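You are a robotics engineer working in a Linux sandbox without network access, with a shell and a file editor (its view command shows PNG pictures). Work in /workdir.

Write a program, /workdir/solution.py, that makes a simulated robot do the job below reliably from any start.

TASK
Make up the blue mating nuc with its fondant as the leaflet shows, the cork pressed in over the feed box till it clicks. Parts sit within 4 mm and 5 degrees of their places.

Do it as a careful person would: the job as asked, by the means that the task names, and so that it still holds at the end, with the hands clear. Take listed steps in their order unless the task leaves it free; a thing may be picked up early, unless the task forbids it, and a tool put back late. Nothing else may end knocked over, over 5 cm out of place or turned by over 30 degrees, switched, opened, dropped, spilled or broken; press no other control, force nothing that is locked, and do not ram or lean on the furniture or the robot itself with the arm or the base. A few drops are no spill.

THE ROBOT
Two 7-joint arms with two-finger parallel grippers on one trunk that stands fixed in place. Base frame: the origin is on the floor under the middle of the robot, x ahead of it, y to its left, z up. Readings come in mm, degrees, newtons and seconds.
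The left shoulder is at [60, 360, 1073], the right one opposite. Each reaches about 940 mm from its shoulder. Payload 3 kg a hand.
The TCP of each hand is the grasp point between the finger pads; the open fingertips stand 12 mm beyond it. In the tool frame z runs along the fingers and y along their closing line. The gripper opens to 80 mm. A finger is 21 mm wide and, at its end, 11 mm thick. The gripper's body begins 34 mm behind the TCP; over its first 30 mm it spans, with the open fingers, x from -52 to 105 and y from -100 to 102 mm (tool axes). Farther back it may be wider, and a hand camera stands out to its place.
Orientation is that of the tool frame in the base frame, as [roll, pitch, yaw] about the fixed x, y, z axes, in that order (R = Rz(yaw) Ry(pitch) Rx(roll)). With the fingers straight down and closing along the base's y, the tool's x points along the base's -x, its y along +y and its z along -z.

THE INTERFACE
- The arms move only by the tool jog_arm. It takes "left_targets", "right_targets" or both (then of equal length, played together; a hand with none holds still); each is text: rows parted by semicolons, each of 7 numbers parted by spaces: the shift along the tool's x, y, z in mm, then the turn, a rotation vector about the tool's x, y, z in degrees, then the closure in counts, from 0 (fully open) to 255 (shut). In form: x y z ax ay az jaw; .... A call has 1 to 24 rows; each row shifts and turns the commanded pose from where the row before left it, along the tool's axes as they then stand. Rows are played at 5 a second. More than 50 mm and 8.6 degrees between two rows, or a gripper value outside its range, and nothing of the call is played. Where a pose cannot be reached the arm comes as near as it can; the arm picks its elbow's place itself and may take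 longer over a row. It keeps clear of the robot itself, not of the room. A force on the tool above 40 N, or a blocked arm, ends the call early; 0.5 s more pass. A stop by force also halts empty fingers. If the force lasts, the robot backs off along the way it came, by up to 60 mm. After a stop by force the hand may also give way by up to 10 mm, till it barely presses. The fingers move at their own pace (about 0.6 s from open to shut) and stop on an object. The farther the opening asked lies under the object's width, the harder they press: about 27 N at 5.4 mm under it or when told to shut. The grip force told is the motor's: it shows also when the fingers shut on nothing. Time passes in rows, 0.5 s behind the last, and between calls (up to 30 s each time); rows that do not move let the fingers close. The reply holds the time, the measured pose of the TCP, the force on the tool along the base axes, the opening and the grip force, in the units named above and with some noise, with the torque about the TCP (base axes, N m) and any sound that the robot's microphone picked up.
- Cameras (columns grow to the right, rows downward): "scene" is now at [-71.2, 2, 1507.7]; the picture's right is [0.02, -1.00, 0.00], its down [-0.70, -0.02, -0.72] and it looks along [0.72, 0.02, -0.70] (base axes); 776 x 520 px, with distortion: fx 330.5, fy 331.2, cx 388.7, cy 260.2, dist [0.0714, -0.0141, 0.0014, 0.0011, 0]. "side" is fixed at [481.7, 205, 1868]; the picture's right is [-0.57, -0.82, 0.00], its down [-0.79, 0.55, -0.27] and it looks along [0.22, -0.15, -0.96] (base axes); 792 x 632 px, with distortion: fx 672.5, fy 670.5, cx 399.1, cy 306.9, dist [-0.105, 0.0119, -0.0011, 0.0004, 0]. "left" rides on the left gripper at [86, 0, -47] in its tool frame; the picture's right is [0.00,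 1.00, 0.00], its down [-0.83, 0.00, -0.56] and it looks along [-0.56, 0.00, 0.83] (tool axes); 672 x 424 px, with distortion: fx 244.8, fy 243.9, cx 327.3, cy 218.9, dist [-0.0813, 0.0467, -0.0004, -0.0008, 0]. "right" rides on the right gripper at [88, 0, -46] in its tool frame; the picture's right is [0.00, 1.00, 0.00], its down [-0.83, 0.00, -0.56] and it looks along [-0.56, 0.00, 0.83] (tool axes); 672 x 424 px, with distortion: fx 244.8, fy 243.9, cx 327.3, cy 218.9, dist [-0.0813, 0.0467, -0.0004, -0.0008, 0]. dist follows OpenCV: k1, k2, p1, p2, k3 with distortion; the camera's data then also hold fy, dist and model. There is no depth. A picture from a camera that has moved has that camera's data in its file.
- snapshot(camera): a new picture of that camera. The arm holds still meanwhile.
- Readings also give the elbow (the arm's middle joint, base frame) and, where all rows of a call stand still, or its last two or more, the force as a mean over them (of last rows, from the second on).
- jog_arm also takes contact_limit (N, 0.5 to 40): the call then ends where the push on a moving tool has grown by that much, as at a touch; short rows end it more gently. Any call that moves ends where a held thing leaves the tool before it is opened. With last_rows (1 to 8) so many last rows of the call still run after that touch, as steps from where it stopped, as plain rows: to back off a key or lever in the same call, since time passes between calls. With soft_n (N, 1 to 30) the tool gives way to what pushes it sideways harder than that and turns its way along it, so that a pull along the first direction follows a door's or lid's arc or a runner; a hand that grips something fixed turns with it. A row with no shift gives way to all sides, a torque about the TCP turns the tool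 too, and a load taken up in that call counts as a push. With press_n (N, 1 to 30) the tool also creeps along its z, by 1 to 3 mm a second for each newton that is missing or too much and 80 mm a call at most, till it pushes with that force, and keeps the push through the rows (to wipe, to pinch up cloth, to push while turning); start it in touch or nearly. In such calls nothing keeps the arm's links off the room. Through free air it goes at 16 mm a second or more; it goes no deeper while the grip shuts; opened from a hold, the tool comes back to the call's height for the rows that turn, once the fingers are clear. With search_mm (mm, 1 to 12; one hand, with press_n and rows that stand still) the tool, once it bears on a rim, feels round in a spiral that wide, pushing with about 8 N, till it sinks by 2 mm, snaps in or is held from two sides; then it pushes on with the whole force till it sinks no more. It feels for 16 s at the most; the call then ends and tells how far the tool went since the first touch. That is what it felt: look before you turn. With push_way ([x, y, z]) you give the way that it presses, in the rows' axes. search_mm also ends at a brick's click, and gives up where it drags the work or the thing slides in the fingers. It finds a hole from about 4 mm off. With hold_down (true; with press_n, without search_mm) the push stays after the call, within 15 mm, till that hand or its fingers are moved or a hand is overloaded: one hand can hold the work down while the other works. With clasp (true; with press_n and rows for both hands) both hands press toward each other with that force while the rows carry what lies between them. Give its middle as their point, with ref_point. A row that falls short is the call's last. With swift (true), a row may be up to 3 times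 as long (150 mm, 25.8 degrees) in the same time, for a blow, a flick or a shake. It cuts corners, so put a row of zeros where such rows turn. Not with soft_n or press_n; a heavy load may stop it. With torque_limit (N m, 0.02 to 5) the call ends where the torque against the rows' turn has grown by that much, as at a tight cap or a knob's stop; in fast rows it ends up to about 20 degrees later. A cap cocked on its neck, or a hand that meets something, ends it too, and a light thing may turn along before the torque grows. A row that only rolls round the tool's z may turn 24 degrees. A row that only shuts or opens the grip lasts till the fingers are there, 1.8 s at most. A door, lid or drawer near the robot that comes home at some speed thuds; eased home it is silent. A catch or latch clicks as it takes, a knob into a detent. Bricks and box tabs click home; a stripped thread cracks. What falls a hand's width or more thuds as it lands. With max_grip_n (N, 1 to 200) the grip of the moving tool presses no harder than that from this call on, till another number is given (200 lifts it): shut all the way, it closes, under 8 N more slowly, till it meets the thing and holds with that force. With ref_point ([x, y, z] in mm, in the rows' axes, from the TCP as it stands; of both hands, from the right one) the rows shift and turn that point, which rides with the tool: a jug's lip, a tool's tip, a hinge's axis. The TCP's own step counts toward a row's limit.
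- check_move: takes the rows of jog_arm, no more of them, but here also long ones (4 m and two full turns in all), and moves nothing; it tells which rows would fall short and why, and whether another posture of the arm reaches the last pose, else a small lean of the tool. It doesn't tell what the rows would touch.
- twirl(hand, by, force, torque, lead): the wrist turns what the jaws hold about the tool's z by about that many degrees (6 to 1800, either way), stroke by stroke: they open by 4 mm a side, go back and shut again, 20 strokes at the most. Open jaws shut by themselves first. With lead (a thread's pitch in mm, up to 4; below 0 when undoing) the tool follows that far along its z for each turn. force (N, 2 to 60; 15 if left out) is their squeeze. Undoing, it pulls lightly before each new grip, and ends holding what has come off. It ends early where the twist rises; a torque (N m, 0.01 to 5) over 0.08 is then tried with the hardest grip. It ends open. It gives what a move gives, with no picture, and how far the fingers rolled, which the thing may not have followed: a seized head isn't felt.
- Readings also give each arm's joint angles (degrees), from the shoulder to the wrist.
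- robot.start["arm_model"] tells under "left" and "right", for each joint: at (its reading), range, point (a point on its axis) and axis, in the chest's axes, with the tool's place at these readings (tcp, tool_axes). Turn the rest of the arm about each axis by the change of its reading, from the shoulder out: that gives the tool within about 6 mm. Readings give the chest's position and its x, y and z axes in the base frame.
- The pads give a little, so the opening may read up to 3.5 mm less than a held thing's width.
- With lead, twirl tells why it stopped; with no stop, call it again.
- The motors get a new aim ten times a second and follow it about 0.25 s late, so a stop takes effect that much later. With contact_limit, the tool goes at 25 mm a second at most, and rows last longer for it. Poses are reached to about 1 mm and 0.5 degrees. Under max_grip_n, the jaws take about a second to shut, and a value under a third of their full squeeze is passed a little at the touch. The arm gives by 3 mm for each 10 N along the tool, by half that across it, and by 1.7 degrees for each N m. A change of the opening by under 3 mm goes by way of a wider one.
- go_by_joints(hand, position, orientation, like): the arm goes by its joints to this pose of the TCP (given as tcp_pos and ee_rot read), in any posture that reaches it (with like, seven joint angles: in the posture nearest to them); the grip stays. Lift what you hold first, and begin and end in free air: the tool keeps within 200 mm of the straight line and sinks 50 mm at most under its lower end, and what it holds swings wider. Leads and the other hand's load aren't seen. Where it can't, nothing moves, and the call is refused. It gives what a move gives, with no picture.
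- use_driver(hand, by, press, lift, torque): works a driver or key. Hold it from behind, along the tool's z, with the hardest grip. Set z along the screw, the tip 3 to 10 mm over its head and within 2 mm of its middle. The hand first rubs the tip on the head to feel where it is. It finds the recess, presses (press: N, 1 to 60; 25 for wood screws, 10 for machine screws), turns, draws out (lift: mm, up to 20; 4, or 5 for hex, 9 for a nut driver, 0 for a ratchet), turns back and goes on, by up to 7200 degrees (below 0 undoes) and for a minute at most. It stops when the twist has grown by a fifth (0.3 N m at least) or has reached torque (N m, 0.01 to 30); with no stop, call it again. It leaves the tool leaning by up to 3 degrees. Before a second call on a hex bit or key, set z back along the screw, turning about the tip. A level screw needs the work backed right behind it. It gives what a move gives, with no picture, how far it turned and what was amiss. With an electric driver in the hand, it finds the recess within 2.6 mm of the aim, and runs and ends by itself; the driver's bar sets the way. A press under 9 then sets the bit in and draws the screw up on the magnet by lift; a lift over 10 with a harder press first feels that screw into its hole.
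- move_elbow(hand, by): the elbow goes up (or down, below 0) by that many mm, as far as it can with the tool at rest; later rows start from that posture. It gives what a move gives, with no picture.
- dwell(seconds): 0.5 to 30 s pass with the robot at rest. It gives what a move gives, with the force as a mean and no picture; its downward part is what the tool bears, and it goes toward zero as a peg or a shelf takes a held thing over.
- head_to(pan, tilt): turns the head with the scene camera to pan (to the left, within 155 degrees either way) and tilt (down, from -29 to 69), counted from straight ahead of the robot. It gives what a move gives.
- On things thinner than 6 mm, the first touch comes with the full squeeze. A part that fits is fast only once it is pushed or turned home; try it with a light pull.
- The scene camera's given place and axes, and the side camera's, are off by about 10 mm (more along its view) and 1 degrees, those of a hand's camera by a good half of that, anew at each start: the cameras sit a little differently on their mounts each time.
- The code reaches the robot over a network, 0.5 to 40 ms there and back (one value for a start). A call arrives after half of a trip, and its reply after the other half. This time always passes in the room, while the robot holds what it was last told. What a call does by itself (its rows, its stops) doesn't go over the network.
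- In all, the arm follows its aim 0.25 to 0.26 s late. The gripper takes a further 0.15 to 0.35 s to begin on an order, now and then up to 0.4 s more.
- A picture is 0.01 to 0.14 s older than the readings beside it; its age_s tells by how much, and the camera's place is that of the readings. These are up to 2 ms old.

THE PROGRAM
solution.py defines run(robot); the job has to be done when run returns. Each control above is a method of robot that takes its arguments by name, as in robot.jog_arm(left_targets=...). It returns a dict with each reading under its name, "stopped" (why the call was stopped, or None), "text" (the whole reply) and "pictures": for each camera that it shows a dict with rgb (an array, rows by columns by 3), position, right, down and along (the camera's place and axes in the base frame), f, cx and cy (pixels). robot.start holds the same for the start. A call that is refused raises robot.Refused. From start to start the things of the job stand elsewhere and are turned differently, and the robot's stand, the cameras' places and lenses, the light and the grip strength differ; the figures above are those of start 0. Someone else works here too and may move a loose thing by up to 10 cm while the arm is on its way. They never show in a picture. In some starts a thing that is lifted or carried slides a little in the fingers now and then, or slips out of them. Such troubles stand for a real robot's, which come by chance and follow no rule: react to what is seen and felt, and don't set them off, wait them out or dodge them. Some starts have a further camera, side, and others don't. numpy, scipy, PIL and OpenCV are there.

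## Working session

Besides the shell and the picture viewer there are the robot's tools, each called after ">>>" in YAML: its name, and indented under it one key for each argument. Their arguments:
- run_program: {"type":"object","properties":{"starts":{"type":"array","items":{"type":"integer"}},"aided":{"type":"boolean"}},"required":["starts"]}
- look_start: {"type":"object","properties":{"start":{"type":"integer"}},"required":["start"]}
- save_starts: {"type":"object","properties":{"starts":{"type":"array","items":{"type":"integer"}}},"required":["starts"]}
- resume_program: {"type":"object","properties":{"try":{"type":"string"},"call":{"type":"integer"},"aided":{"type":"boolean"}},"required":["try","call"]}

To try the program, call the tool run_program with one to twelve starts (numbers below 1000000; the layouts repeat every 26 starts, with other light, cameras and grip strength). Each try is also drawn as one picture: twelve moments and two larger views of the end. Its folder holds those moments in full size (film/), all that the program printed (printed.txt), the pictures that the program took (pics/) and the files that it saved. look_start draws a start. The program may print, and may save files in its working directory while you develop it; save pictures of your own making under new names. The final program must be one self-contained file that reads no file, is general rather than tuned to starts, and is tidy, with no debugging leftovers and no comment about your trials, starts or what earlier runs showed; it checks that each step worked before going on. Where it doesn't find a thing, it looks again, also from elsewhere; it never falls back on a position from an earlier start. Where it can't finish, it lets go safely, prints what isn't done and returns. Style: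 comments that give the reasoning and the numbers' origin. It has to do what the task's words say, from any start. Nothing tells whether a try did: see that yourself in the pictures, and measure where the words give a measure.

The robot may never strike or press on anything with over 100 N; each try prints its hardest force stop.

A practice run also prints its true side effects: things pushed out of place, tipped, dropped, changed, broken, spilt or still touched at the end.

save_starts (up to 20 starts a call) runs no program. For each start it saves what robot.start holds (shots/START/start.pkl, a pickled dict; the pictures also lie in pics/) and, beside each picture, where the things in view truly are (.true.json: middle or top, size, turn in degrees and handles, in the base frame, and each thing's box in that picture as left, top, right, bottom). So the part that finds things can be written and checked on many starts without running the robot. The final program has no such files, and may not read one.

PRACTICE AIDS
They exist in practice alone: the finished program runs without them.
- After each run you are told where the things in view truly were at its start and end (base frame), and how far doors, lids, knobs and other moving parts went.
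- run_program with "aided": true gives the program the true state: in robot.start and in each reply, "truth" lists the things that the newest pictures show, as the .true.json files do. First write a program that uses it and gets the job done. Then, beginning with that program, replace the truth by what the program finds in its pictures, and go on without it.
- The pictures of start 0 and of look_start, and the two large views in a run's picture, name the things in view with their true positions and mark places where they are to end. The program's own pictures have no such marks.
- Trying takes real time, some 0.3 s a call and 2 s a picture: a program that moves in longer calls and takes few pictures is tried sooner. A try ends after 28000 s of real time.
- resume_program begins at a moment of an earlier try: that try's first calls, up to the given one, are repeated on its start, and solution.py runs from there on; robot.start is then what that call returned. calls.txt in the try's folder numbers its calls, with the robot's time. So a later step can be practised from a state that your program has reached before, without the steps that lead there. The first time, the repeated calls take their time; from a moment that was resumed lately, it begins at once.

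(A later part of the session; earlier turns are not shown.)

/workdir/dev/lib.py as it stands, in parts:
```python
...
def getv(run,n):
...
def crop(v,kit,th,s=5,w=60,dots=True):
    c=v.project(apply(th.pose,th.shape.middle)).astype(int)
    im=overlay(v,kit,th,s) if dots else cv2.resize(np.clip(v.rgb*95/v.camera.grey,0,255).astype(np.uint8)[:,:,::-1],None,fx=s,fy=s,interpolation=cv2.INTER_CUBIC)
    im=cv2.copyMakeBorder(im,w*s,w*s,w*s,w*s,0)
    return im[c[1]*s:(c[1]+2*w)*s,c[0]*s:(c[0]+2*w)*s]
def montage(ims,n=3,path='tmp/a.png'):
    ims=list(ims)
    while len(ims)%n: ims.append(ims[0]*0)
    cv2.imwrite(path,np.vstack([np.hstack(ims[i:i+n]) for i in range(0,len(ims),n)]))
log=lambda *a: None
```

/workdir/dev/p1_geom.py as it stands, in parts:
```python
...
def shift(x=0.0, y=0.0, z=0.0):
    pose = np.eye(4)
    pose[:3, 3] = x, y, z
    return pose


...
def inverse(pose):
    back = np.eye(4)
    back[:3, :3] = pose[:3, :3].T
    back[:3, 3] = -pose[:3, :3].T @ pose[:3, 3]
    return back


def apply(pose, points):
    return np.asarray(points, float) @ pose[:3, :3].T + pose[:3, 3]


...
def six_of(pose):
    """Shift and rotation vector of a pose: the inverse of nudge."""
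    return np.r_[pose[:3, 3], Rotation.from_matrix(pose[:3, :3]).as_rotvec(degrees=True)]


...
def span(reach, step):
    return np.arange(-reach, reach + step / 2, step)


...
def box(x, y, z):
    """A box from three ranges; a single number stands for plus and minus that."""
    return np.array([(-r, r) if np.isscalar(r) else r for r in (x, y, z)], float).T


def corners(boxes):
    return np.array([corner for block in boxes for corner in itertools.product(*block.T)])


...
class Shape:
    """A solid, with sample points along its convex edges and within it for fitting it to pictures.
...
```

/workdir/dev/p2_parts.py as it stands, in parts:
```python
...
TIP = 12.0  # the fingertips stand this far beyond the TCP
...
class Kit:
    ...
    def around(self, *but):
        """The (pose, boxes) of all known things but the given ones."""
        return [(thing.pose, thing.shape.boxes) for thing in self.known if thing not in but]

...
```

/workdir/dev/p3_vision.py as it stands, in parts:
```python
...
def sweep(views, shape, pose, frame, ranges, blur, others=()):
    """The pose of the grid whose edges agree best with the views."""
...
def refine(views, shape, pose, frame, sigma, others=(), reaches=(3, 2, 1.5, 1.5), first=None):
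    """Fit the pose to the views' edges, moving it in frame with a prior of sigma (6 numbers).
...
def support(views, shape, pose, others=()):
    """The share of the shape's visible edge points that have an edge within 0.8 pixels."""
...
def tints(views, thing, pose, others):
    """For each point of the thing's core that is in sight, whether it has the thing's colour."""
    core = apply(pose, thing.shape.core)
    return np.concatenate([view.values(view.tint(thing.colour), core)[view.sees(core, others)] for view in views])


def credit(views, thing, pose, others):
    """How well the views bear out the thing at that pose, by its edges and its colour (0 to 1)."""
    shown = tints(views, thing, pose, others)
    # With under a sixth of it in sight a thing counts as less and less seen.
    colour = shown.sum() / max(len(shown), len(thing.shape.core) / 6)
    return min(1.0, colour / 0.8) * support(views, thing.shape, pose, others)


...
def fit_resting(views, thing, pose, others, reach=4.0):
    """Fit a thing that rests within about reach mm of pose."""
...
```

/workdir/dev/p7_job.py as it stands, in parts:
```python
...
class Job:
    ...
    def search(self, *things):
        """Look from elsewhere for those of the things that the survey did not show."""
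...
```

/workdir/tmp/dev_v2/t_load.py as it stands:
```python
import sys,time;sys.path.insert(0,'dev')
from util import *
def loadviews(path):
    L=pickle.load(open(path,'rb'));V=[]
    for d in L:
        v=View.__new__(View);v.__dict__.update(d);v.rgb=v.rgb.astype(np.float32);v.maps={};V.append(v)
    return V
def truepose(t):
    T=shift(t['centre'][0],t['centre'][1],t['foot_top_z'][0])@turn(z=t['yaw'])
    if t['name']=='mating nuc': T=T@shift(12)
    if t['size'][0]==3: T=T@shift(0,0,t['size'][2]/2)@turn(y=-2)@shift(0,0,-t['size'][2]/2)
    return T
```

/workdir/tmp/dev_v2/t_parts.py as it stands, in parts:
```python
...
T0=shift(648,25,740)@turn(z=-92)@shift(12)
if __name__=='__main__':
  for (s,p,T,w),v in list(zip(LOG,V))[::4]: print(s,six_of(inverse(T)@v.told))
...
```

```bash
cd /workdir; cat dev/p3_vision.py
```

```text
# ---------------------------------------------------------------------------
# Pictures, and fitting shapes to their edges
# ---------------------------------------------------------------------------
def sample(image, pixels):
    """Bilinear values of an image at an array of (column, row) places."""
    count = pixels.size // 2
    grid = np.zeros((count // 200 + 1, 200, 2), np.float32)  # remap takes no very long rows
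    grid.reshape(-1, 2)[:count] = pixels.reshape(-1, 2)
    values = cv2.remap(image, grid, None, cv2.INTER_LINEAR, borderMode=cv2.BORDER_REPLICATE)
    return values.reshape(-1, *image.shape[2:])[:count].reshape(pixels.shape[:-1] + image.shape[2:])


def directions(image, blur):
    """Edge directions as (cos, sin) of their double angle, faded out under a slope of 0.03 a pixel."""
    smooth = cv2.GaussianBlur(image, (0, 0), 0.7)
    gx, gy = (np.atleast_3d(cv2.Sobel(smooth, cv2.CV_32F, *order, scale=0.125)) for order in ((1, 0), (0, 1)))
    xx, yy, xy = (gx * gx).mean(2), (gy * gy).mean(2), (gx * gy).mean(2)
    return cv2.GaussianBlur(np.dstack([xx - yy, 2 * xy]) / (xx + yy + 0.03 ** 2)[..., None], (0, 0), blur)


class Camera:
    """What is learnt about a hand camera: its mounting error, and the colour that it gives the grey bench."""

    def __init__(self):
        self.error = np.eye(4)
        self.grey = None


class View:
    """One picture of a hand camera; screens are the (pose, boxes) of the hands that block the sight."""

    def __init__(self, picture, camera, screens):
        self.camera, self.screens = camera, screens
        self.told = shift(*picture["position"])
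        axes = np.array([picture["right"], picture["down"], picture["along"]], float).T
        self.told[:3, :3] = Rotation.from_matrix(axes).as_matrix()
        self.focal = np.array([picture["f"], picture.get("fy", picture["f"])], float)
        self.middle = np.array([picture["cx"], picture["cy"]], float)
        self.dist = np.array(picture.get("dist", np.zeros(5)), float)
        self.rgb = np.asarray(picture["rgb"], np.float32)
        self.size = np.array(self.rgb.shape[1::-1])
        self.maps = {}

    @property
    def pose(self):
        return self.told @ self.camera.error

    def project(self, points, pose=None):
        """Pixels of base points. Points behind or far beside the camera land off the picture."""
        back = inverse(self.pose if pose is None else pose)
        local = back[:3, :3] @ np.reshape(points, (-1, 3)).T + back[:3, 3:]
        x, y = np.clip(local[:2] / np.maximum(local[2], 1.0), -3, 3)
        k1, k2, p1, p2, k3 = self.dist
        r2 = x * x + y * y
        capped = np.minimum(r2, 3.0)  # the lens polynomial holds only out to the picture's corners
        radial = 1 + capped * (k1 + capped * (k2 + capped * k3)) + 2 * p1 * y + 2 * p2 * x
        pixels = np.empty((len(x), 2))
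        pixels[:, 0] = (x * radial + p2 * r2) * self.focal[0] + self.middle[0]
        pixels[:, 1] = (y * radial + p1 * r2) * self.focal[1] + self.middle[1]
        return pixels.reshape(*np.shape(points)[:-1], 2)

    def within(self, pixels, margin=4):
        column, row = pixels[..., 0], pixels[..., 1]
        return (column > margin) & (row > margin) & (column < self.size[0] - 1 - margin) & (row < self.size[1] - 1 - margin)

    def sees(self, points, others=()):
        """Which base points are in the picture, clear of the hands and of the other things."""
        seen = self.within(self.project(points))
        eye = self.pose[:3, 3]
        for pose, boxes in self.screens:
            seen[seen] = ~hidden(eye, points[seen], pose, boxes, grow=1.5)
        for pose, boxes in others:
            seen[seen] = ~hidden(eye, points[seen], pose, boxes, grow=-0.2)
        return seen

    def outline(self, shape, pose, others=()):
        """Indices of the shape's edge points that this view would show at that pose."""
        return np.flatnonzero(self.sees(apply(pose, shape.points), [(pose, shape.boxes), *others]))

    def bench_colour(self):
        """The commonest colour on the bench's plane."""
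        grid = np.array(list(itertools.product(range(560, 1000, 20), range(-500, 500, 20), [TABLE])))
        colours = sample(cv2.GaussianBlur(self.rgb, (0, 0), 1.5), self.project(grid[self.sees(grid)]))
        casts = np.log(colours[:, ::2] + 1) - np.log(colours[:, 1:2] + 1)
        alike = np.linalg.norm(casts[:, None] - casts, axis=2) < 0.025
        return np.median(colours[alike[alike.sum(1).argmax()]], 0)

    def tint(self, colour):
        """1 where the picture has that colour, else 0."""
        if colour not in self.maps:
            hsv = cv2.cvtColor(cv2.GaussianBlur(self.rgb, (0, 0), 0.7) / self.camera.grey, cv2.COLOR_RGB2HSV)
            self.maps[colour] = np.zeros(hsv.shape[:2], np.float32)
            for low, high in np.reshape(colour, (-1, 3, 2)).transpose(0, 2, 1):
                hsv[..., 0] = low[0] + (hsv[..., 0] - low[0]) % 360
                self.maps[colour][((hsv >= low) & (hsv <= high)).all(2)] = 1
        return self.maps[colour]

    def values(self, image, points):
        """What an image of this view holds at base points; 0 outside it."""
        pixels = self.project(points)
        return sample(image, pixels) * self.within(pixels, 0)

    def without(self, image, things):
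        """A copy of an image of this view with those things and the hand's own fingers blanked out."""
        image, (hand, boxes) = image.copy(), self.screens[0]
        hulls = [apply(thing.pose, FRAME.points if thing.shape is FRAME else corners([thing.shape.bounds])) for thing in things]
        for hull in hulls + [apply(hand, corners([finger])) for finger in boxes[:8]]:
            cv2.fillConvexPoly(image, cv2.convexHull(self.project(hull).round().astype(np.int32)), 0)
        return image

    def grain(self, blur):
        """The picture's edge directions. Logarithms make them the same in dim and bright light."""
        if blur not in self.maps:
            self.maps[blur] = directions(np.log(self.rgb + 15), blur)
        return self.maps[blur]

    def agreement(self, shape, some, poses, grain):
        """For each pose, how well the grain runs along some edge points of the shape (-1 to 1)."""
        spins = poses[:, :3, :3].transpose(0, 2, 1)
        world = shape.points[some] @ spins + poses[:, None, :3, 3]
        pixels = self.project(world)
        along = self.project(world + shape.ways[some] @ spins) - pixels
        tx, ty = along[..., 0], along[..., 1]
        field = sample(grain, pixels)
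        score = ((ty * ty - tx * tx) * field[..., 0] - 2 * tx * ty * field[..., 1]) / (tx * tx + ty * ty + 1e-9)
        # An edge counts only if one of its faces is turned to the camera.
        eyes = (self.pose[:3, 3] - poses[:, None, :3, 3]) @ poses[:, :3, :3]
        facing = ((eyes - shape.points[some]) * shape.outs[some] > 0).any(2)
        return (score * facing * self.within(pixels)).sum(1) / (facing.sum(1) + 1)

    def edges(self, points, ways, reach):
        """Look across each edge point for a colour step within reach pixels.

        Gives which points have one, and for those the step's pixel and the edge's normal.
        """
        pixels = self.project(points)
        along = self.project(points + ways) - pixels
        along /= np.linalg.norm(along, axis=1, keepdims=True) + 1e-9
        normal = along[:, ::-1] * [1, -1]
        steps = np.arange(-reach - 1, reach + 1.01, 0.5)
        line = pixels[:, None] + normal[:, None] * steps[:, None]
        colour = sum(sample(self.rgb, line + k * along[:, None]) for k in (-1, 0, 1)) / 3
        slope = np.linalg.norm(colour[:, 2:] - colour[:, :-2], axis=2)
        before, here, after = slope[:, :-2], slope[:, 1:-1], slope[:, 2:]
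        offsets = steps[2:-2]
        # 4 grey levels a pixel lies above the cameras' grain; near steps count more than far ones.
        worth = np.sqrt(here) * np.exp(-(offsets / reach) ** 2) * ((here >= before) & (here > after) & (here > 4))
        rows, best = np.arange(len(points)), worth.argmax(1)
        found = worth[rows, best] > 0
        a, b, c = before[rows, best], here[rows, best], after[rows, best]
        offset = offsets[best] + 0.25 * (a - c) / np.minimum(a - 2 * b + c, -1e-6)
        return found, (pixels + normal * offset[:, None])[found], normal[found]


def spread(pose, frame, ranges):
    """All poses on a grid round pose; ranges maps a freedom of frame (0 to 5) to its values."""
    local = inverse(frame) @ pose
    grid = np.zeros((int(np.prod([len(v) for v in ranges.values()])), 6))
    grid[:, list(ranges)] = list(itertools.product(*ranges.values()))
    moves = np.tile(np.eye(4), (len(grid), 1, 1))
    moves[:, :3, :3] = Rotation.from_rotvec(grid[:, 3:], degrees=True).as_matrix()
    moves[:, :3, 3] = grid[:, :3]
    return frame @ moves @ local


def sweep(views, shape, pose, frame, ranges, blur, others=()):
    """The pose of the grid whose edges agree best with the views."""
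    poses = spread(pose, frame, ranges)
    total = np.zeros(len(poses))
    for view in views:
        shown = view.outline(shape, pose, others)
        if len(shown):
            few = shown[::len(shown) // 150 + 1]
            total += len(shown) * view.agreement(shape, few, poses, view.grain(blur))
    return poses[total.argmax()] if total.any() else pose


def matches(view, shape, pose, reach, others=()):
    """Edge points of the shape that are found in the view, their pixels and normals; and how many were sought."""
    shown = view.outline(shape, pose, others)
    if not len(shown):
        return np.zeros((0, 3)), np.zeros((0, 2)), np.zeros((0, 2)), 0
    found, pixels, normals = view.edges(apply(pose, shape.points[shown]), shape.ways[shown] @ pose[:3, :3].T, reach)
    return shape.points[shown][found], pixels, normals, len(shown)


def solve(misses, start, sigma, noise):
    """Gauss-Newton on pixel misses with Cauchy weights and a prior of sigma round zero."""
    x = start.copy()
    free = np.flatnonzero(sigma > 0)
    base = misses(x)
    slopes = np.array([(misses(x + 0.01 * np.eye(len(x))[k]) - base) / 0.01 for k in free]).T
    for _ in range(6):
        miss = base + slopes @ (x - start)[free]
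        # Neighbouring points err together, so each counts as a quarter of a measurement.
        weight = 0.25 / (noise ** 2 + miss ** 2)
        stiff = (slopes.T * weight) @ slopes + np.diag(sigma[free] ** -2.0)
        x[free] -= np.linalg.solve(stiff, slopes.T @ (weight * miss) + x[free] / sigma[free] ** 2)
    return x


def refine(views, shape, pose, frame, sigma, others=(), reaches=(3, 2, 1.5, 1.5), first=None):
    """Fit the pose to the views' edges, moving it in frame with a prior of sigma (6 numbers).

    The fit begins at first, if given, while the prior stays centred on pose.
    """
    local = inverse(frame) @ pose
    x = np.zeros(6) if first is None else six_of(inverse(frame) @ first @ inverse(local))
    for reach in reaches:
        seen = [(view, *matches(view, shape, frame @ nudge(x) @ local, reach, others)) for view in views]

        def misses(six):
            moved = frame @ nudge(six) @ local
            return np.concatenate([((view.project(apply(moved, points)) - pixels) * normals).sum(1)
                                   for view, points, pixels, normals, _ in seen])

        x = solve(misses, x, np.array(sigma, float), reach / 5)
    return frame @ nudge(x) @ local


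def support(views, shape, pose, others=()):
    """The share of the shape's visible edge points that have an edge within 0.8 pixels."""
    hits = sought = 0
    for view in views:
        points, pixels, normals, count = matches(view, shape, pose, 1.5, others)
        hits += np.sum(np.abs(((view.project(apply(pose, points)) - pixels) * normals).sum(1)) < 0.8)
        sought += count
    return hits / max(sought, 12)


def calibrate(views, shape, pose):
    """Find the cameras' mounting errors together with the pose of a shape that stands on the table.

    Each view is first fitted by itself, since the errors (about 6 mm and 0.6 degrees)
    put the edges further off than they can be matched in one go.
    """
    cameras = list(dict.fromkeys(view.camera for view in views))
    own = []
    for view in views:
        alone = sweep([view], shape, pose, pose, {0: span(21, 3), 1: span(21, 3), 2: span(8, 4), 5: span(3, 1.5)}, 2.0)
        own.append(refine([view], shape, alone, alone, [9, 9, 9, 2, 2, 2], reaches=(5, 4, 3, 2, 1.5)))
    x = np.zeros(6 + 6 * len(cameras))
    sigma = np.array([30, 30, 0, 0, 0, 10] + [8, 8, 8, 1, 1, 1] * len(cameras), float)
    for noise in (5, 2, 0.6, 0.3, 0.3):
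        seen = [(view, *matches(view, shape, alone, 1.5)) for view, alone in zip(views, own)]

        def misses(every):
            errors = {camera: nudge(six) for camera, six in zip(cameras, every[6:].reshape(-1, 6))}
            moved = pose @ nudge(every[:6])
            return np.concatenate([
                ((view.project(apply(moved, points), view.told @ errors[view.camera]) - pixels) * normals).sum(1)
                for view, points, pixels, normals, _ in seen])

        x = solve(misses, x, sigma, noise)
        if noise < 1:
            own = [pose @ nudge(x[:6])] * len(views)
            for camera, six in zip(cameras, x[6:].reshape(-1, 6)):
                camera.error = nudge(six)
    return own[0]


def tints(views, thing, pose, others):
    """For each point of the thing's core that is in sight, whether it has the thing's colour."""
    core = apply(pose, thing.shape.core)
    return np.concatenate([view.values(view.tint(thing.colour), core)[view.sees(core, others)] for view in views])


def credit(views, thing, pose, others):
    """How well the views bear out the thing at that pose, by its edges and its colour (0 to 1)."""
    shown = tints(views, thing, pose, others)
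    # With under a sixth of it in sight a thing counts as less and less seen.
    colour = shown.sum() / max(len(shown), len(thing.shape.core) / 6)
    return min(1.0, colour / 0.8) * support(views, thing.shape, pose, others)


def proposals(view, tint, thing, rest, centre, reach, count):
    """The likeliest poses of the thing within reach of centre.

    tint marks its colour in the view; rest is its pose but for place and heading.
    """
    shape = thing.shape
    grid = np.array(list(itertools.product(centre[0] + span(reach[0], 6), centre[1] + span(reach[1], 6), [0.0])))
    core = apply(rest, shape.core[np.linspace(0, len(shape.core) - 1, 24).astype(int)])
    # First by colour alone, with the points spun round so that the heading does not matter.
    spun = np.array([apply(turn(z=137.5 * k), point) for k, point in enumerate(core)])
    share = view.values(tint, grid[:, None] + spun).mean(1)
    grid, share = grid[share > 0.08], share[share > 0.08]
    # The same colour all round speaks for something larger, such as the leaflet.
    top = apply(rest, shape.middle)
    ring = np.array([apply(turn(z=angle), [0.75 * norm(shape.size), 0, top[2]]) for angle in range(0, 360, 30)])
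    alone = 1 - 0.9 * view.values(tint, grid[:, None] + ring).mean(1)
    best = np.argsort(-share * alone)[:1200]
    grid, alone = grid[best], alone[best]
    # Then for each heading, in steps that move a corner by 10 mm.
    found = np.zeros((0, 5))
    for yaw in np.arange(0, 360 / len(thing.twins), min(10.0, np.degrees(20 / norm(shape.size[:2])))):
        share = view.values(tint, grid[:, None] + apply(turn(z=yaw), core)).mean(1)
        found = np.vstack([found, np.c_[share * alone, grid, np.full(len(grid), yaw)][share > 0.45]])
    if not len(found):
        return []
    found = found[np.argsort(-found[:, 0])[:5000]]
    poses = np.tile(np.eye(4), (len(found), 1, 1))
    poses[:, :3, :3] = Rotation.from_euler("z", found[:, 4], degrees=True).as_matrix()
    poses[:, :3, 3] = found[:, 1:4]
    poses = poses @ rest
    # Last by the edges that show from half of all sides, blurred by half a step of the grid.
    eyes = [top + [250 * x, 250 * y, 400] for x in (-1, 1) for y in (-1, 1)]
    hid = sum(hidden(eye, apply(rest, shape.points), rest, shape.boxes, grow=-0.2).astype(int) for eye in eyes)
    shown = np.flatnonzero(hid <= 2)
    blur = float(np.clip(round(3 * view.focal[0] / (view.pose[2, 3] - top[2])), 2, 6))
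    grain = view.grain(blur) / 2 + directions(tint, blur)  # the outline of its colour tells the most
    score = found[:, 0] * view.agreement(shape, shown[::len(shown) // 90 + 1], poses, grain)
    chosen = []
    while len(chosen) < count and score.max() > 0:
        best = score.argmax()
        chosen.append(poses[best])
        score[(np.linalg.norm(found[:, 1:3] - found[best, 1:3], axis=1) < 16)
              & (np.abs(wrap((found[:, 4] - found[best, 4]) * len(thing.twins))) < 30 * len(thing.twins))] = 0
    return chosen


def fit_resting(views, thing, pose, others, reach=4.0):
    """Fit a thing that rests within about reach mm of pose."""
    shape = thing.shape
    frame = shift(*pose[:3, 3]) @ turn(z=heading(pose))
    swing = 0.0 if shape is CORK else min(6.0, np.degrees(2 * reach / norm(shape.size[:2])))
    lean = 2.0 if shape.thin else 0.0  # a plate leans that far in its slot
    ranges = {0: span(reach, reach / 3), 1: span(reach, reach / 3), 4: np.unique([-lean, 0, lean]),
              5: np.unique(np.linspace(-swing, swing, 5))}
    first = sweep(views, shape, pose, frame, ranges, 1.2, others)
    return refine(views, shape, first, frame, [3, 3, 0, 0, lean / 2, swing], others)


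def fit_in_berth(views, thing, berth, others):
    """Fit a plate that stands in a slot, or a frame that hangs in a notch: it can only slide along it and lean."""
    lean = 2.0 if thing.shape.thin else 0.0
    first = sweep(views, thing.shape, berth, berth, {1: span(9, 1.5), 4: np.unique([-lean, 0, lean])}, 1.2, others)
    fits = [refine(views, thing.shape, berth, berth, [0.7, 4, 0, 0, lean, 0.3], others, first=pose)
            for pose in (first, berth @ turn(y=lean), berth @ turn(y=-lean))]
    # Thin things have few edges to place them by, so the middle of the berth is preferred.
    return max(fits, key=lambda pose: credit(views, thing, pose, others) - norm((pose - berth)[:3, 3]) / 60)
```

```bash
cd /workdir; export OMP_NUM_THREADS=1; cat > tmp/v1.py <<'E'
exec(open('dev/lib.py').read())
ims=[]
for run,n in (('021_start136',57),('021_start141',55),('021_start141',56)):
    V,kit,th=getv(run,n)
    o=kit.around(th)
    print(th.name,tints(V,th,th.pose,o).mean(),support(V,th.shape,th.pose,o))
    ims.append(crop(V[0],kit,th,3,90))
for n in (4,11,16):
    V,kit,th=getv('021_start134',n)
    for v in V[::-1][:1]: ims.append(crop(v,kit,th,3,90))
montage(ims,3)
E
python3 tmp/v1.py
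```

```text
cork 1.0 0.4444444444444444
cork 0.9597222 0.45161290322580644
nuc 0.985 0.8913043478260869
```

View /workdir/tmp/a.png

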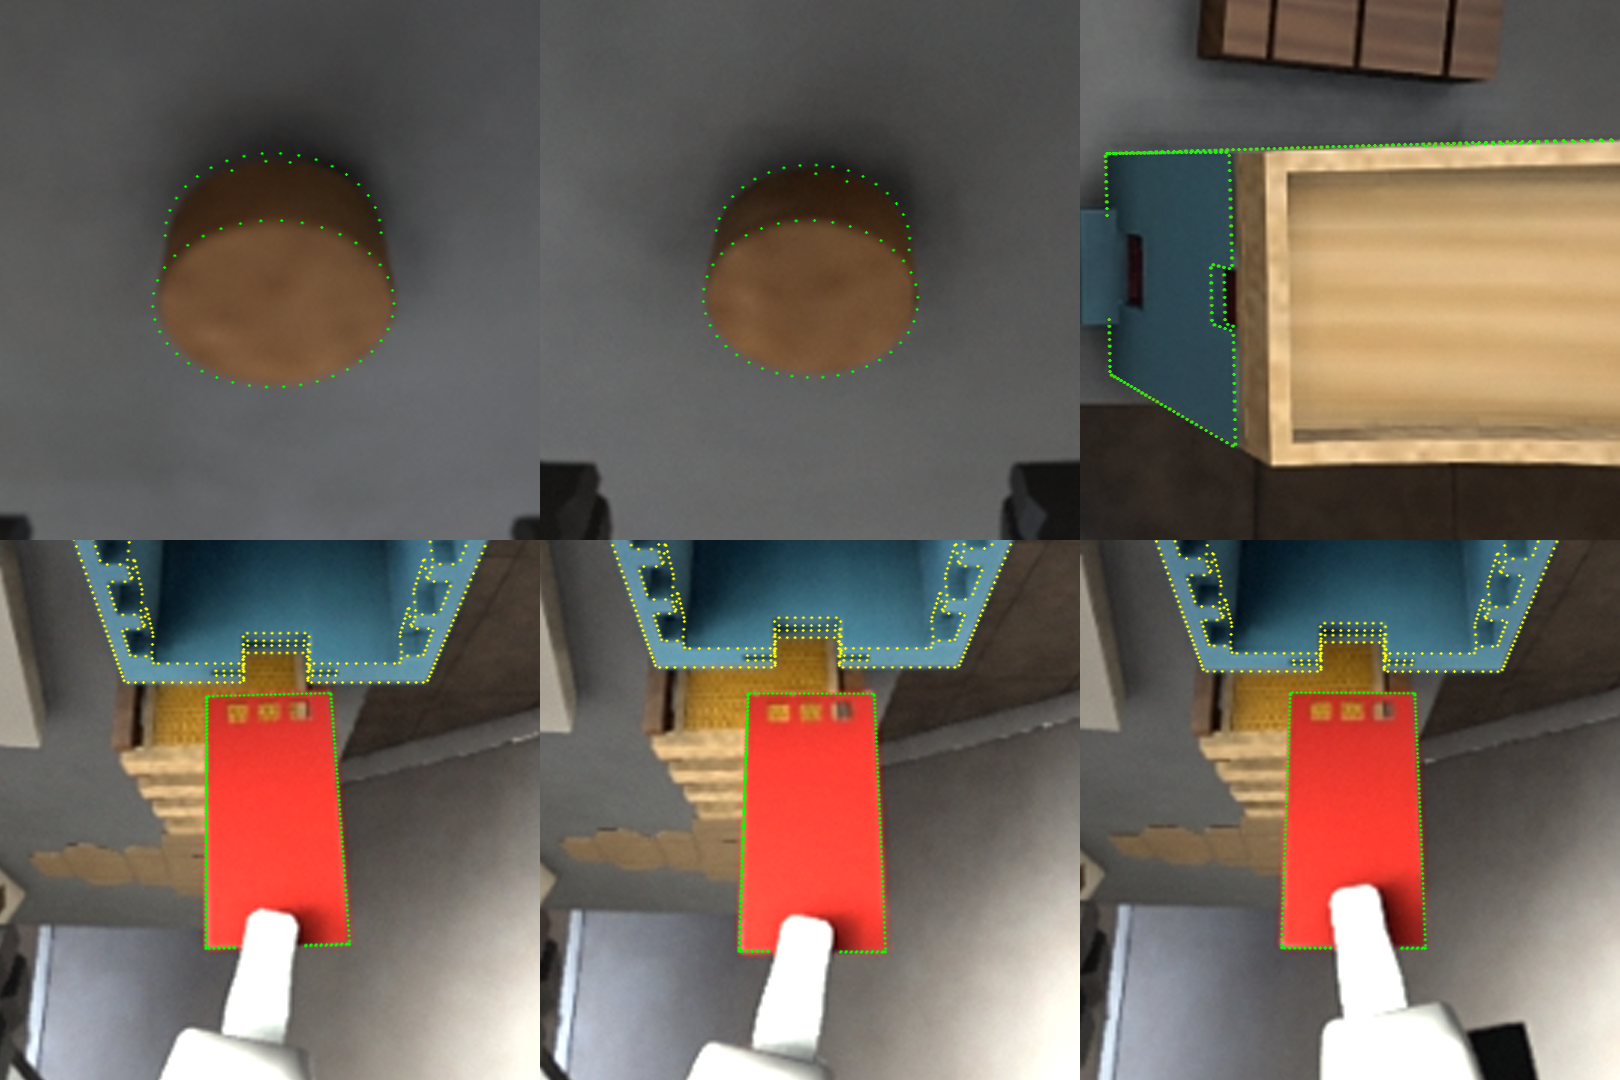

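```bash
cd /workdir; export OMP_NUM_THREADS=1; cat > tmp/v1.py <<'E'
exec(open('dev/lib.py').read())
ims=[]
for n in (4,11,16):
    V,kit,th=getv('021_start134',n)
    for d in (True,False): ims.append(crop(V[0],kit,th,3,90,d))
    print(six_of(inverse(V[0].screens[0][0])@th.pose))
montage(ims[0::2]+ims[1::2],3)
E
python3 tmp/v1.py
```

```text
[  19.25    0.64  109.74 -120.72 -121.62   12.38]
[  18.25    0.2   110.5  -119.55 -123.72   11.82]
[ -15.47    0.07  100.31 -122.5   121.68  -10.53]
```

View /workdir/tmp/a.png

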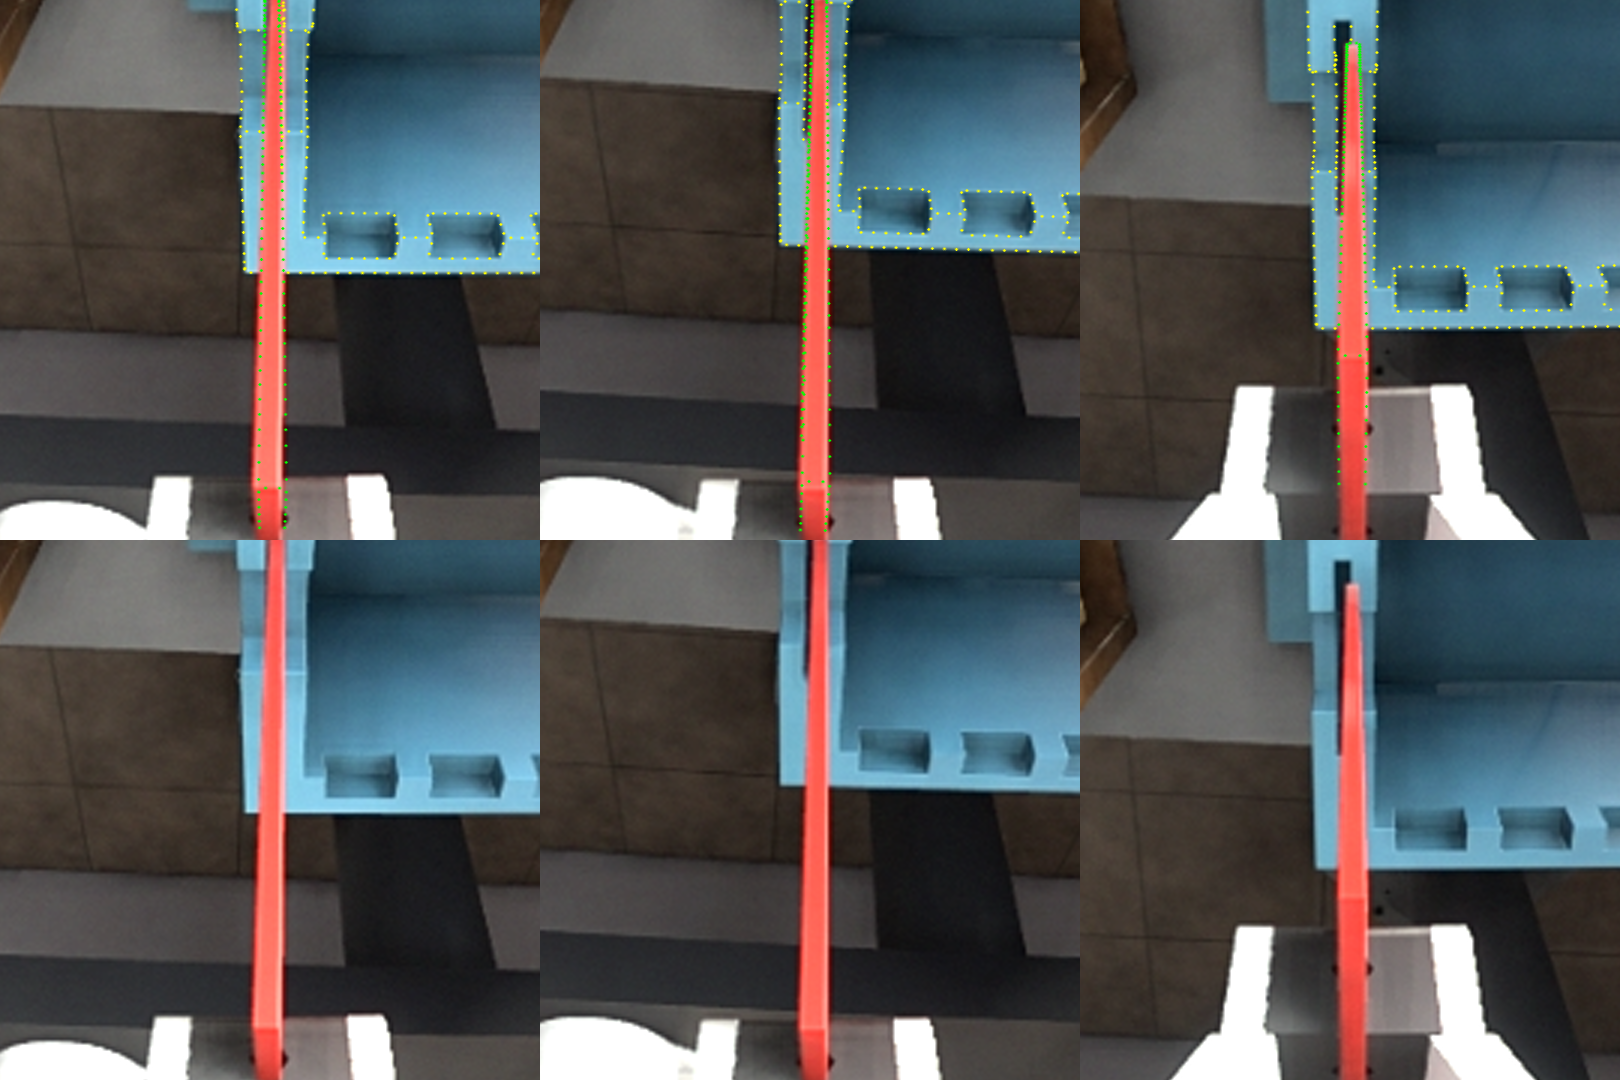

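```bash
cd /workdir; export OMP_NUM_THREADS=1; nproc; cat > tmp/t_tilt.py <<'E'
exec(open('dev/lib.py').read())
import re,multiprocessing as mp
def one(f):
    run=f.split('/')[1];n=int(re.search(r'v(\d+)_',f).group(1))
    V,kit,th=getv(run,n)
    if not th.shape.thin: return
    T=V[0].screens[0][0];hold=inverse(T)@th.pose
    pts=corners([th.shape.bounds])
    g=min(th.grips,key=lambda g:np.abs(apply(inverse(g.hold),pts)-apply(hold,pts)).sum())
    guess=T@inverse(g.hold);pads=T@shift(z=TIP-8);others=kit.around(th);shape=th.shape;out=[]
    slid = sweep(V, shape, guess, guess, {2: span(9, 1.5) - 6}, 1.2, others)
    for tilt in (0,2):
        first = sweep(V, shape, slid, pads, {0: span(2, 1), 2: span(2, 1), 3: span(tilt, 0.5), 4: span(2, 1)}, 1.2, others)
        pose = refine(V, shape, guess, pads, [6, 0.7 , 6, tilt, 6, 0.3 ], others, first=first)
        out.append((six_of(inverse(pads) @ pose @ inverse(guess) @ pads),credit(V,th,pose,others),apply(inverse(T),pose[:3,3])[1]))
    L=open(f'runs/{run}/log.txt').read().split('[v%d]'%n)[1].split('[v')[0]
    ok='down' in L
    return '%s %3d %s ok=%d | c %.2f foot %4.1f | c %.2f foot %4.1f %s'%(run[4:],n,th.name[:4],ok,out[0][1],out[0][2],out[1][1],out[1][2],out[1][0].round(1)),abs(out[0][2]-out[1][2]),ok
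if __name__=='__main__':
    fs=[f for f in sorted(glob.glob('runs/02[01]*/v0[012]*_hold.pkl'))]
    R=[r for r in mp.Pool(4).map(one,fs) if r]
    print(len(R))
    for r in R:
        if r[1]>0.6 or not r[2]: print(r[0])
E
python3 tmp/t_tilt.py
```

```text
1
121
start118   8 quee ok=0 | c 0.96 foot -0.0 | c 0.96 foot -0.1 [ 0.6 -0.   0.1  0.  -0.2  0.1]
start118   9 quee ok=0 | c 0.97 foot -0.0 | c 0.97 foot  0.5 [ 0.4  0.1  0.3 -0.2 -0.2 -0.1]
start119  12 vent ok=1 | c 0.50 foot -0.7 | c 0.62 foot  0.2 [ 1.8 -0.1  1.4 -0.4 -1.1  0.1]
start119  16 quee ok=0 | c 0.90 foot -0.2 | c 0.89 foot -0.2 [-1.5 -0.1  0.6  0.   0.2  0.2]
start120   8 quee ok=0 | c 0.87 foot  0.3 | c 0.92 foot -1.1 [-0.3  0.1  0.8  0.8  0.1  0.2]
start120   9 quee ok=0 | c 0.85 foot  0.4 | c 0.90 foot -2.7 [-0.5 -0.   1.3  1.5  0.4  0.6]
start120  10 quee ok=0 | c 0.84 foot  0.2 | c 0.92 foot  1.8 [ 0.5  0.5 -0.5 -0.7  0.2 -0.4]
start120  11 quee ok=0 | c 0.86 foot  0.4 | c 0.90 foot -2.4 [-0.4  0.   1.4  1.4  0.2  0.5]
start120  12 quee ok=0 | c 0.91 foot  0.3 | c 0.94 foot -1.8 [-0.4  0.1  0.8  1.1  0.3  0.4]
start120  13 quee ok=0 | c 0.78 foot  0.3 | c 0.87 foot -2.2 [-0.2  0.   1.3  1.3  0.3  0.5]
start120  14 quee ok=0 | c 0.81 foot  0.2 | c 0.93 foot -3.0 [-0.5 -0.   1.3  1.7  0.4  0.7]
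start120  15 quee ok=0 | c 0.88 foot  0.3 | c 0.92 foot -2.3 [-0.3  0.   1.3  1.3  0.4  0.5]
start120  16 quee ok=0 | c 0.94 foot  0.3 | c 0.98 foot -1.7 [-0.3  0.1  1.2  1.   0.5  0.4]
start120  17 quee ok=0 | c 0.88 foot  0.3 | c 0.86 foot  1.7 [-0.5  0.5  1.1 -0.7  0.  -0.4]
start120  18 quee ok=0 | c 0.88 foot  0.3 | c 0.88 foot -2.2 [-0.5  0.   1.6  1.3  0.5  0.5]
start120  19 quee ok=0 | c 0.89 foot  0.3 | c 0.89 foot -1.9 [-0.4  0.1  1.4  1.1  0.6  0.4]
start120  20 quee ok=0 | c 0.83 foot  0.2 | c 0.92 foot -2.4 [-0.6  0.   1.4  1.4  0.6  0.5]
start120  21 quee ok=0 | c 0.91 foot  0.3 | c 0.90 foot -1.8 [-0.5  0.1  1.4  1.1  0.6  0.4]
start120  22 quee ok=0 | c 0.85 foot  0.3 | c 0.83 foot  1.7 [ 0.2  0.5  1.1 -0.6 -0.3 -0.4]
start120  23 quee ok=0 | c 0.87 foot  0.3 | c 0.86 foot  1.8 [-0.2  0.5  1.1 -0.7 -0.  -0.4]
start121  16 quee ok=0 | c 0.85 foot -0.2 | c 0.84 foot -0.3 [-0.1 -0.1  0.6  0.1  0.2  0.3]
start123  16 quee ok=0 | c 0.85 foot  0.0 | c 0.65 foot -3.8 [-0.3 -0.4  1.1  2.   0.2  0.6]
start129   4 entr ok=0 | c 0.88 foot -0.4 | c 0.96 foot -0.3 [-0.2  0.4 -0.4  0.3  0.4  0.1]
start130   8 quee ok=1 | c 0.97 foot  0.5 | c 0.95 foot -1.4 [ 0.3 -0.1 -0.4  0.6  0.3  0.6]
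start133   8 quee ok=1 | c 0.98 foot -0.0 | c 0.92 foot  1.6 [-0.9  0.3  1.  -0.7  0.  -0.2]
start134   4 entr ok=0 | c 0.79 foot  0.7 | c 0.98 foot  2.2 [-0.6  0.3  2.8 -1.1  1.7 -0.1]
start134   5 entr ok=0 | c 0.82 foot  0.3 | c 0.97 foot  2.2 [-0.6  0.4  2.9 -1.1  1.8 -0.2]
start134   6 entr ok=0 | c 0.76 foot  0.3 | c 0.98 foot  2.1 [-0.6  0.4  2.7 -1.   1.7 -0.2]
start134   7 entr ok=0 | c 0.81 foot  0.4 | c 0.99 foot  2.2 [-0.5  0.4  2.8 -1.   1.5 -0.2]
start134   8 entr ok=0 | c 0.77 foot  0.5 | c 0.97 foot  2.2 [-0.8  0.3  2.9 -1.   1.3 -0.1]
start134   9 entr ok=0 | c 0.80 foot  0.3 | c 0.99 foot  2.1 [-0.5  0.4  2.8 -1.   1.2 -0.2]
start134  10 entr ok=0 | c 0.72 foot  0.8 | c 0.98 foot  2.2 [-0.5  0.4  2.6 -1.   1.1 -0.2]
start134  11 entr ok=0 | c 0.83 foot  0.3 | c 0.98 foot  1.6 [-0.7  0.4  2.8 -0.7  1.2 -0.3]
start134  12 entr ok=1 | c 0.84 foot  0.3 | c 0.99 foot  1.4 [-1.4  0.2  3.3 -0.7  1.  -0.1]
start136   8 quee ok=0 | c 0.88 foot  0.7 | c 0.96 foot  0.1 [-2.7  0.6 -0.7  0.3  0.3 -0.3]
start136   9 quee ok=0 | c 0.89 foot  0.7 | c 0.97 foot  0.2 [-2.6  0.6 -0.5  0.3  0.3 -0.3]
start136  10 quee ok=0 | c 0.82 foot  0.0 | c 0.99 foot  0.0 [-2.7  0.6 -0.6  0.4  0.2 -0.3]
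start140   8 quee ok=1 | c 0.84 foot -0.2 | c 0.86 foot  0.5 [ 3.3  0.1 -0.  -0.4 -0.4  0.2]
start140  16 quee ok=1 | c 0.76 foot -0.1 | c 0.86 foot  0.6 [ 0.9  0.2  0.3 -0.4 -0.   0.2]
```

```bash
cd /workdir; for f in $(grep -l "left the tool\|did not come up\|slipped" runs/0*/log.txt); do echo "== $f"; awk '/^STEP/{s=$0} /^ plan/{p=$0} /left the tool|did not come up/{print s; print p; print $0; c=5; next} c>0 && !/found|  at |\[v/{print; c--}' $f | sed 's/  */ /g' | cut -c1-170; done; cat runs/0{13,18,20,21}*/log.txt | grep -c "^ grip"
```

```text
== runs/013_start76/log.txt
STEP roof t 247.4
 plan left [865.9 329.4 793. 5. 0. -86.7] open 36 price 7.7
 STOP left row 7 (left hand): the held thing left the tool [819.5 291.2 978.6] goal [624.6 141.3 954. ] [-1.3, -2.3, 1.9]
TROUBLE roof the part slipped out
 plan left [868.1 326. 793. 5. 0. -84.6] open 36 price 8.1
 see roof [-1.4 -0.1 -0.1] 1.0
 see roof [ 0.1 -0.1 0. ] 1.0
 grip 20.2 26.1 [0.9, -0.7, 2.0]
== runs/020_start118/log.txt
STEP comb frame t 522.6
 plan left [633.6 193.8 856. 0. 0. -6.5] open 36 price 3.8
 STOP left row 13 (left hand): the held thing left the tool [631.5 2.5 894.3] goal [632.6 4.6 873.2] [0.4, -0.8, -1.6]
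TROUBLE comb frame the part slipped out t 551.7
TROUBLE comb frame no hand gets at the comb frame t 559.2
TROUBLE comb frame no hand gets at the comb frame t 568.3
TROUBLE comb frame no hand gets at the comb frame t 577.0
TROUBLE comb frame no hand gets at the comb frame t 586.1
== runs/020_start123/log.txt
STEP fondant block t 287.8
 plan right [ 673.1 -381.4 823. 0. 0. -27.5] open 58 price 0.0
 STOP right row 10 (right hand): the held thing left the tool [663.8 -28.1 969.9] goal [664.4 -28.5 969.8] [0.6, 0.3, 0.0]
TROUBLE fondant block the part slipped out t 335.1
 plan right [ 660.9 -255.4 823. 0. 0. 14.6] open 58 price 0.0
 see fondant block [-0.4 -2.1 -1.3] 0.91
 see fondant block [0.3 0.7 0.8] 0.87
 settle 3 [-0.5 0. -0.2] [-0.1 0.2 -0.1]
== runs/021_start136/log.txt
STEP roof t 647.8
 plan left [867.1 171.7 795.8 10. 0. -97.9] open 36 price 11.6
 STOP left row 8 (left hand): the held thing left the tool [805.6 103.4 973.9] goal [631.6 -71. 957. ] [-1.7, -0.7, -0.9]
TROUBLE roof the part slipped out t 741.8
 slide left [-4.4 29.7 0. ] [ 842.5 174.4 787.6 0. 15. -188.4]
 settle 3 [-0.1 -0.6 0.4] [ 0.1 -0.2 -0.2]
 STOP left row 8 (left hand): the force on the tool changed by as much [842. 175.5 790.6] goal [840.3 175.4 778.7] [0.1, -0.6, -0.1]
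 slide left [-4.5 29.7 0. ] [ 836.8 174.7 787.8 -0. 10. -188.6]
328
```

```bash
cd /workdir; export OMP_NUM_THREADS=1; cat > tmp/t_cork.py <<'E'
exec(open('dev/lib.py').read())
import re
S=[]
for f in sorted(glob.glob('runs/021*/v0[4-7]*_take.pkl')):
    run=f.split('/')[1];n=int(re.search(r'v(\d+)_',f).group(1))
    V,kit,th=getv(run,n)
    if th is kit.cork: S.append((V,kit,th))
for r,h,r2 in ((17,20,17),(16.7,20,16.7),(16.5,20,16.5),(16.3,20,16.3),(16.5,19.5,16.5),(16.5,20,0),(16.7,19.7,16.7)):
    C=Shape(rings=[(0, 0, h, r, 1), (0, 0, 5, r2, -1), (0, 0, 0, 12, -1)] if r2 else [(0, 0, h, r, 1)],plain=[box(r * np.cos(angle), r * np.sin(angle), (5, h)) for angle in np.radians([15, 30, 45, 60, 75])])
    CORK=C;out=[]
    for V,kit,th in S:
        th.shape=C;o=kit.around(th);p=fit_resting(V,th,th.pose,o);out.append(credit(V,th,p,o))
    print(r,h,r2,np.round(np.mean(out),2),(100*np.array(out)).astype(int))
E
python3 tmp/t_cork.py
```

```text
17 20 17 0.63 [71 62 78 48 76 59 81  0 91 48 71 56 81 39 62 43 73 62 70 46 76 63 83 38 66 61 75 67]
16.7 20 16.7 0.83 [98 84 96 74 93 81 95  0 96 74 98 75 98 70 94 70 93 74 91 72 96 80 95 74 95 70 95 77]
16.5 20 16.5 0.86 [100  83  95  80  95  84  95   0  98  85  98  79  93  76  96  79  95  82  98  79  95  80  95  77  96  79  98  82]
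16.3 20 16.3 0.81 [ 98  83  95  73  95  78  96   0  96  67  98  62  93  75  96  70  95  70 100  61  96  67  95  75  95  75  96  67]
16.5 19.5 16.5 0.87 [100  85  95  87  95  85  95   0  96  88  98  83  93  79  94  79  95  78 100  77  95  80  95  87  96  82  98  82]
16.5 20 0 0.94 [100  97 100  97 100 100 100   0 100  97 100  90 100  95 100  97 100 100 100  87 100  95 100  95 100  92 100  97]
16.7 19.7 16.7 0.86 [98 87 96 82 93 82 95  0 96 82 98 80 96 75 94 71 93 78 91 85 96 83 95 87 95 88 98 86]
```

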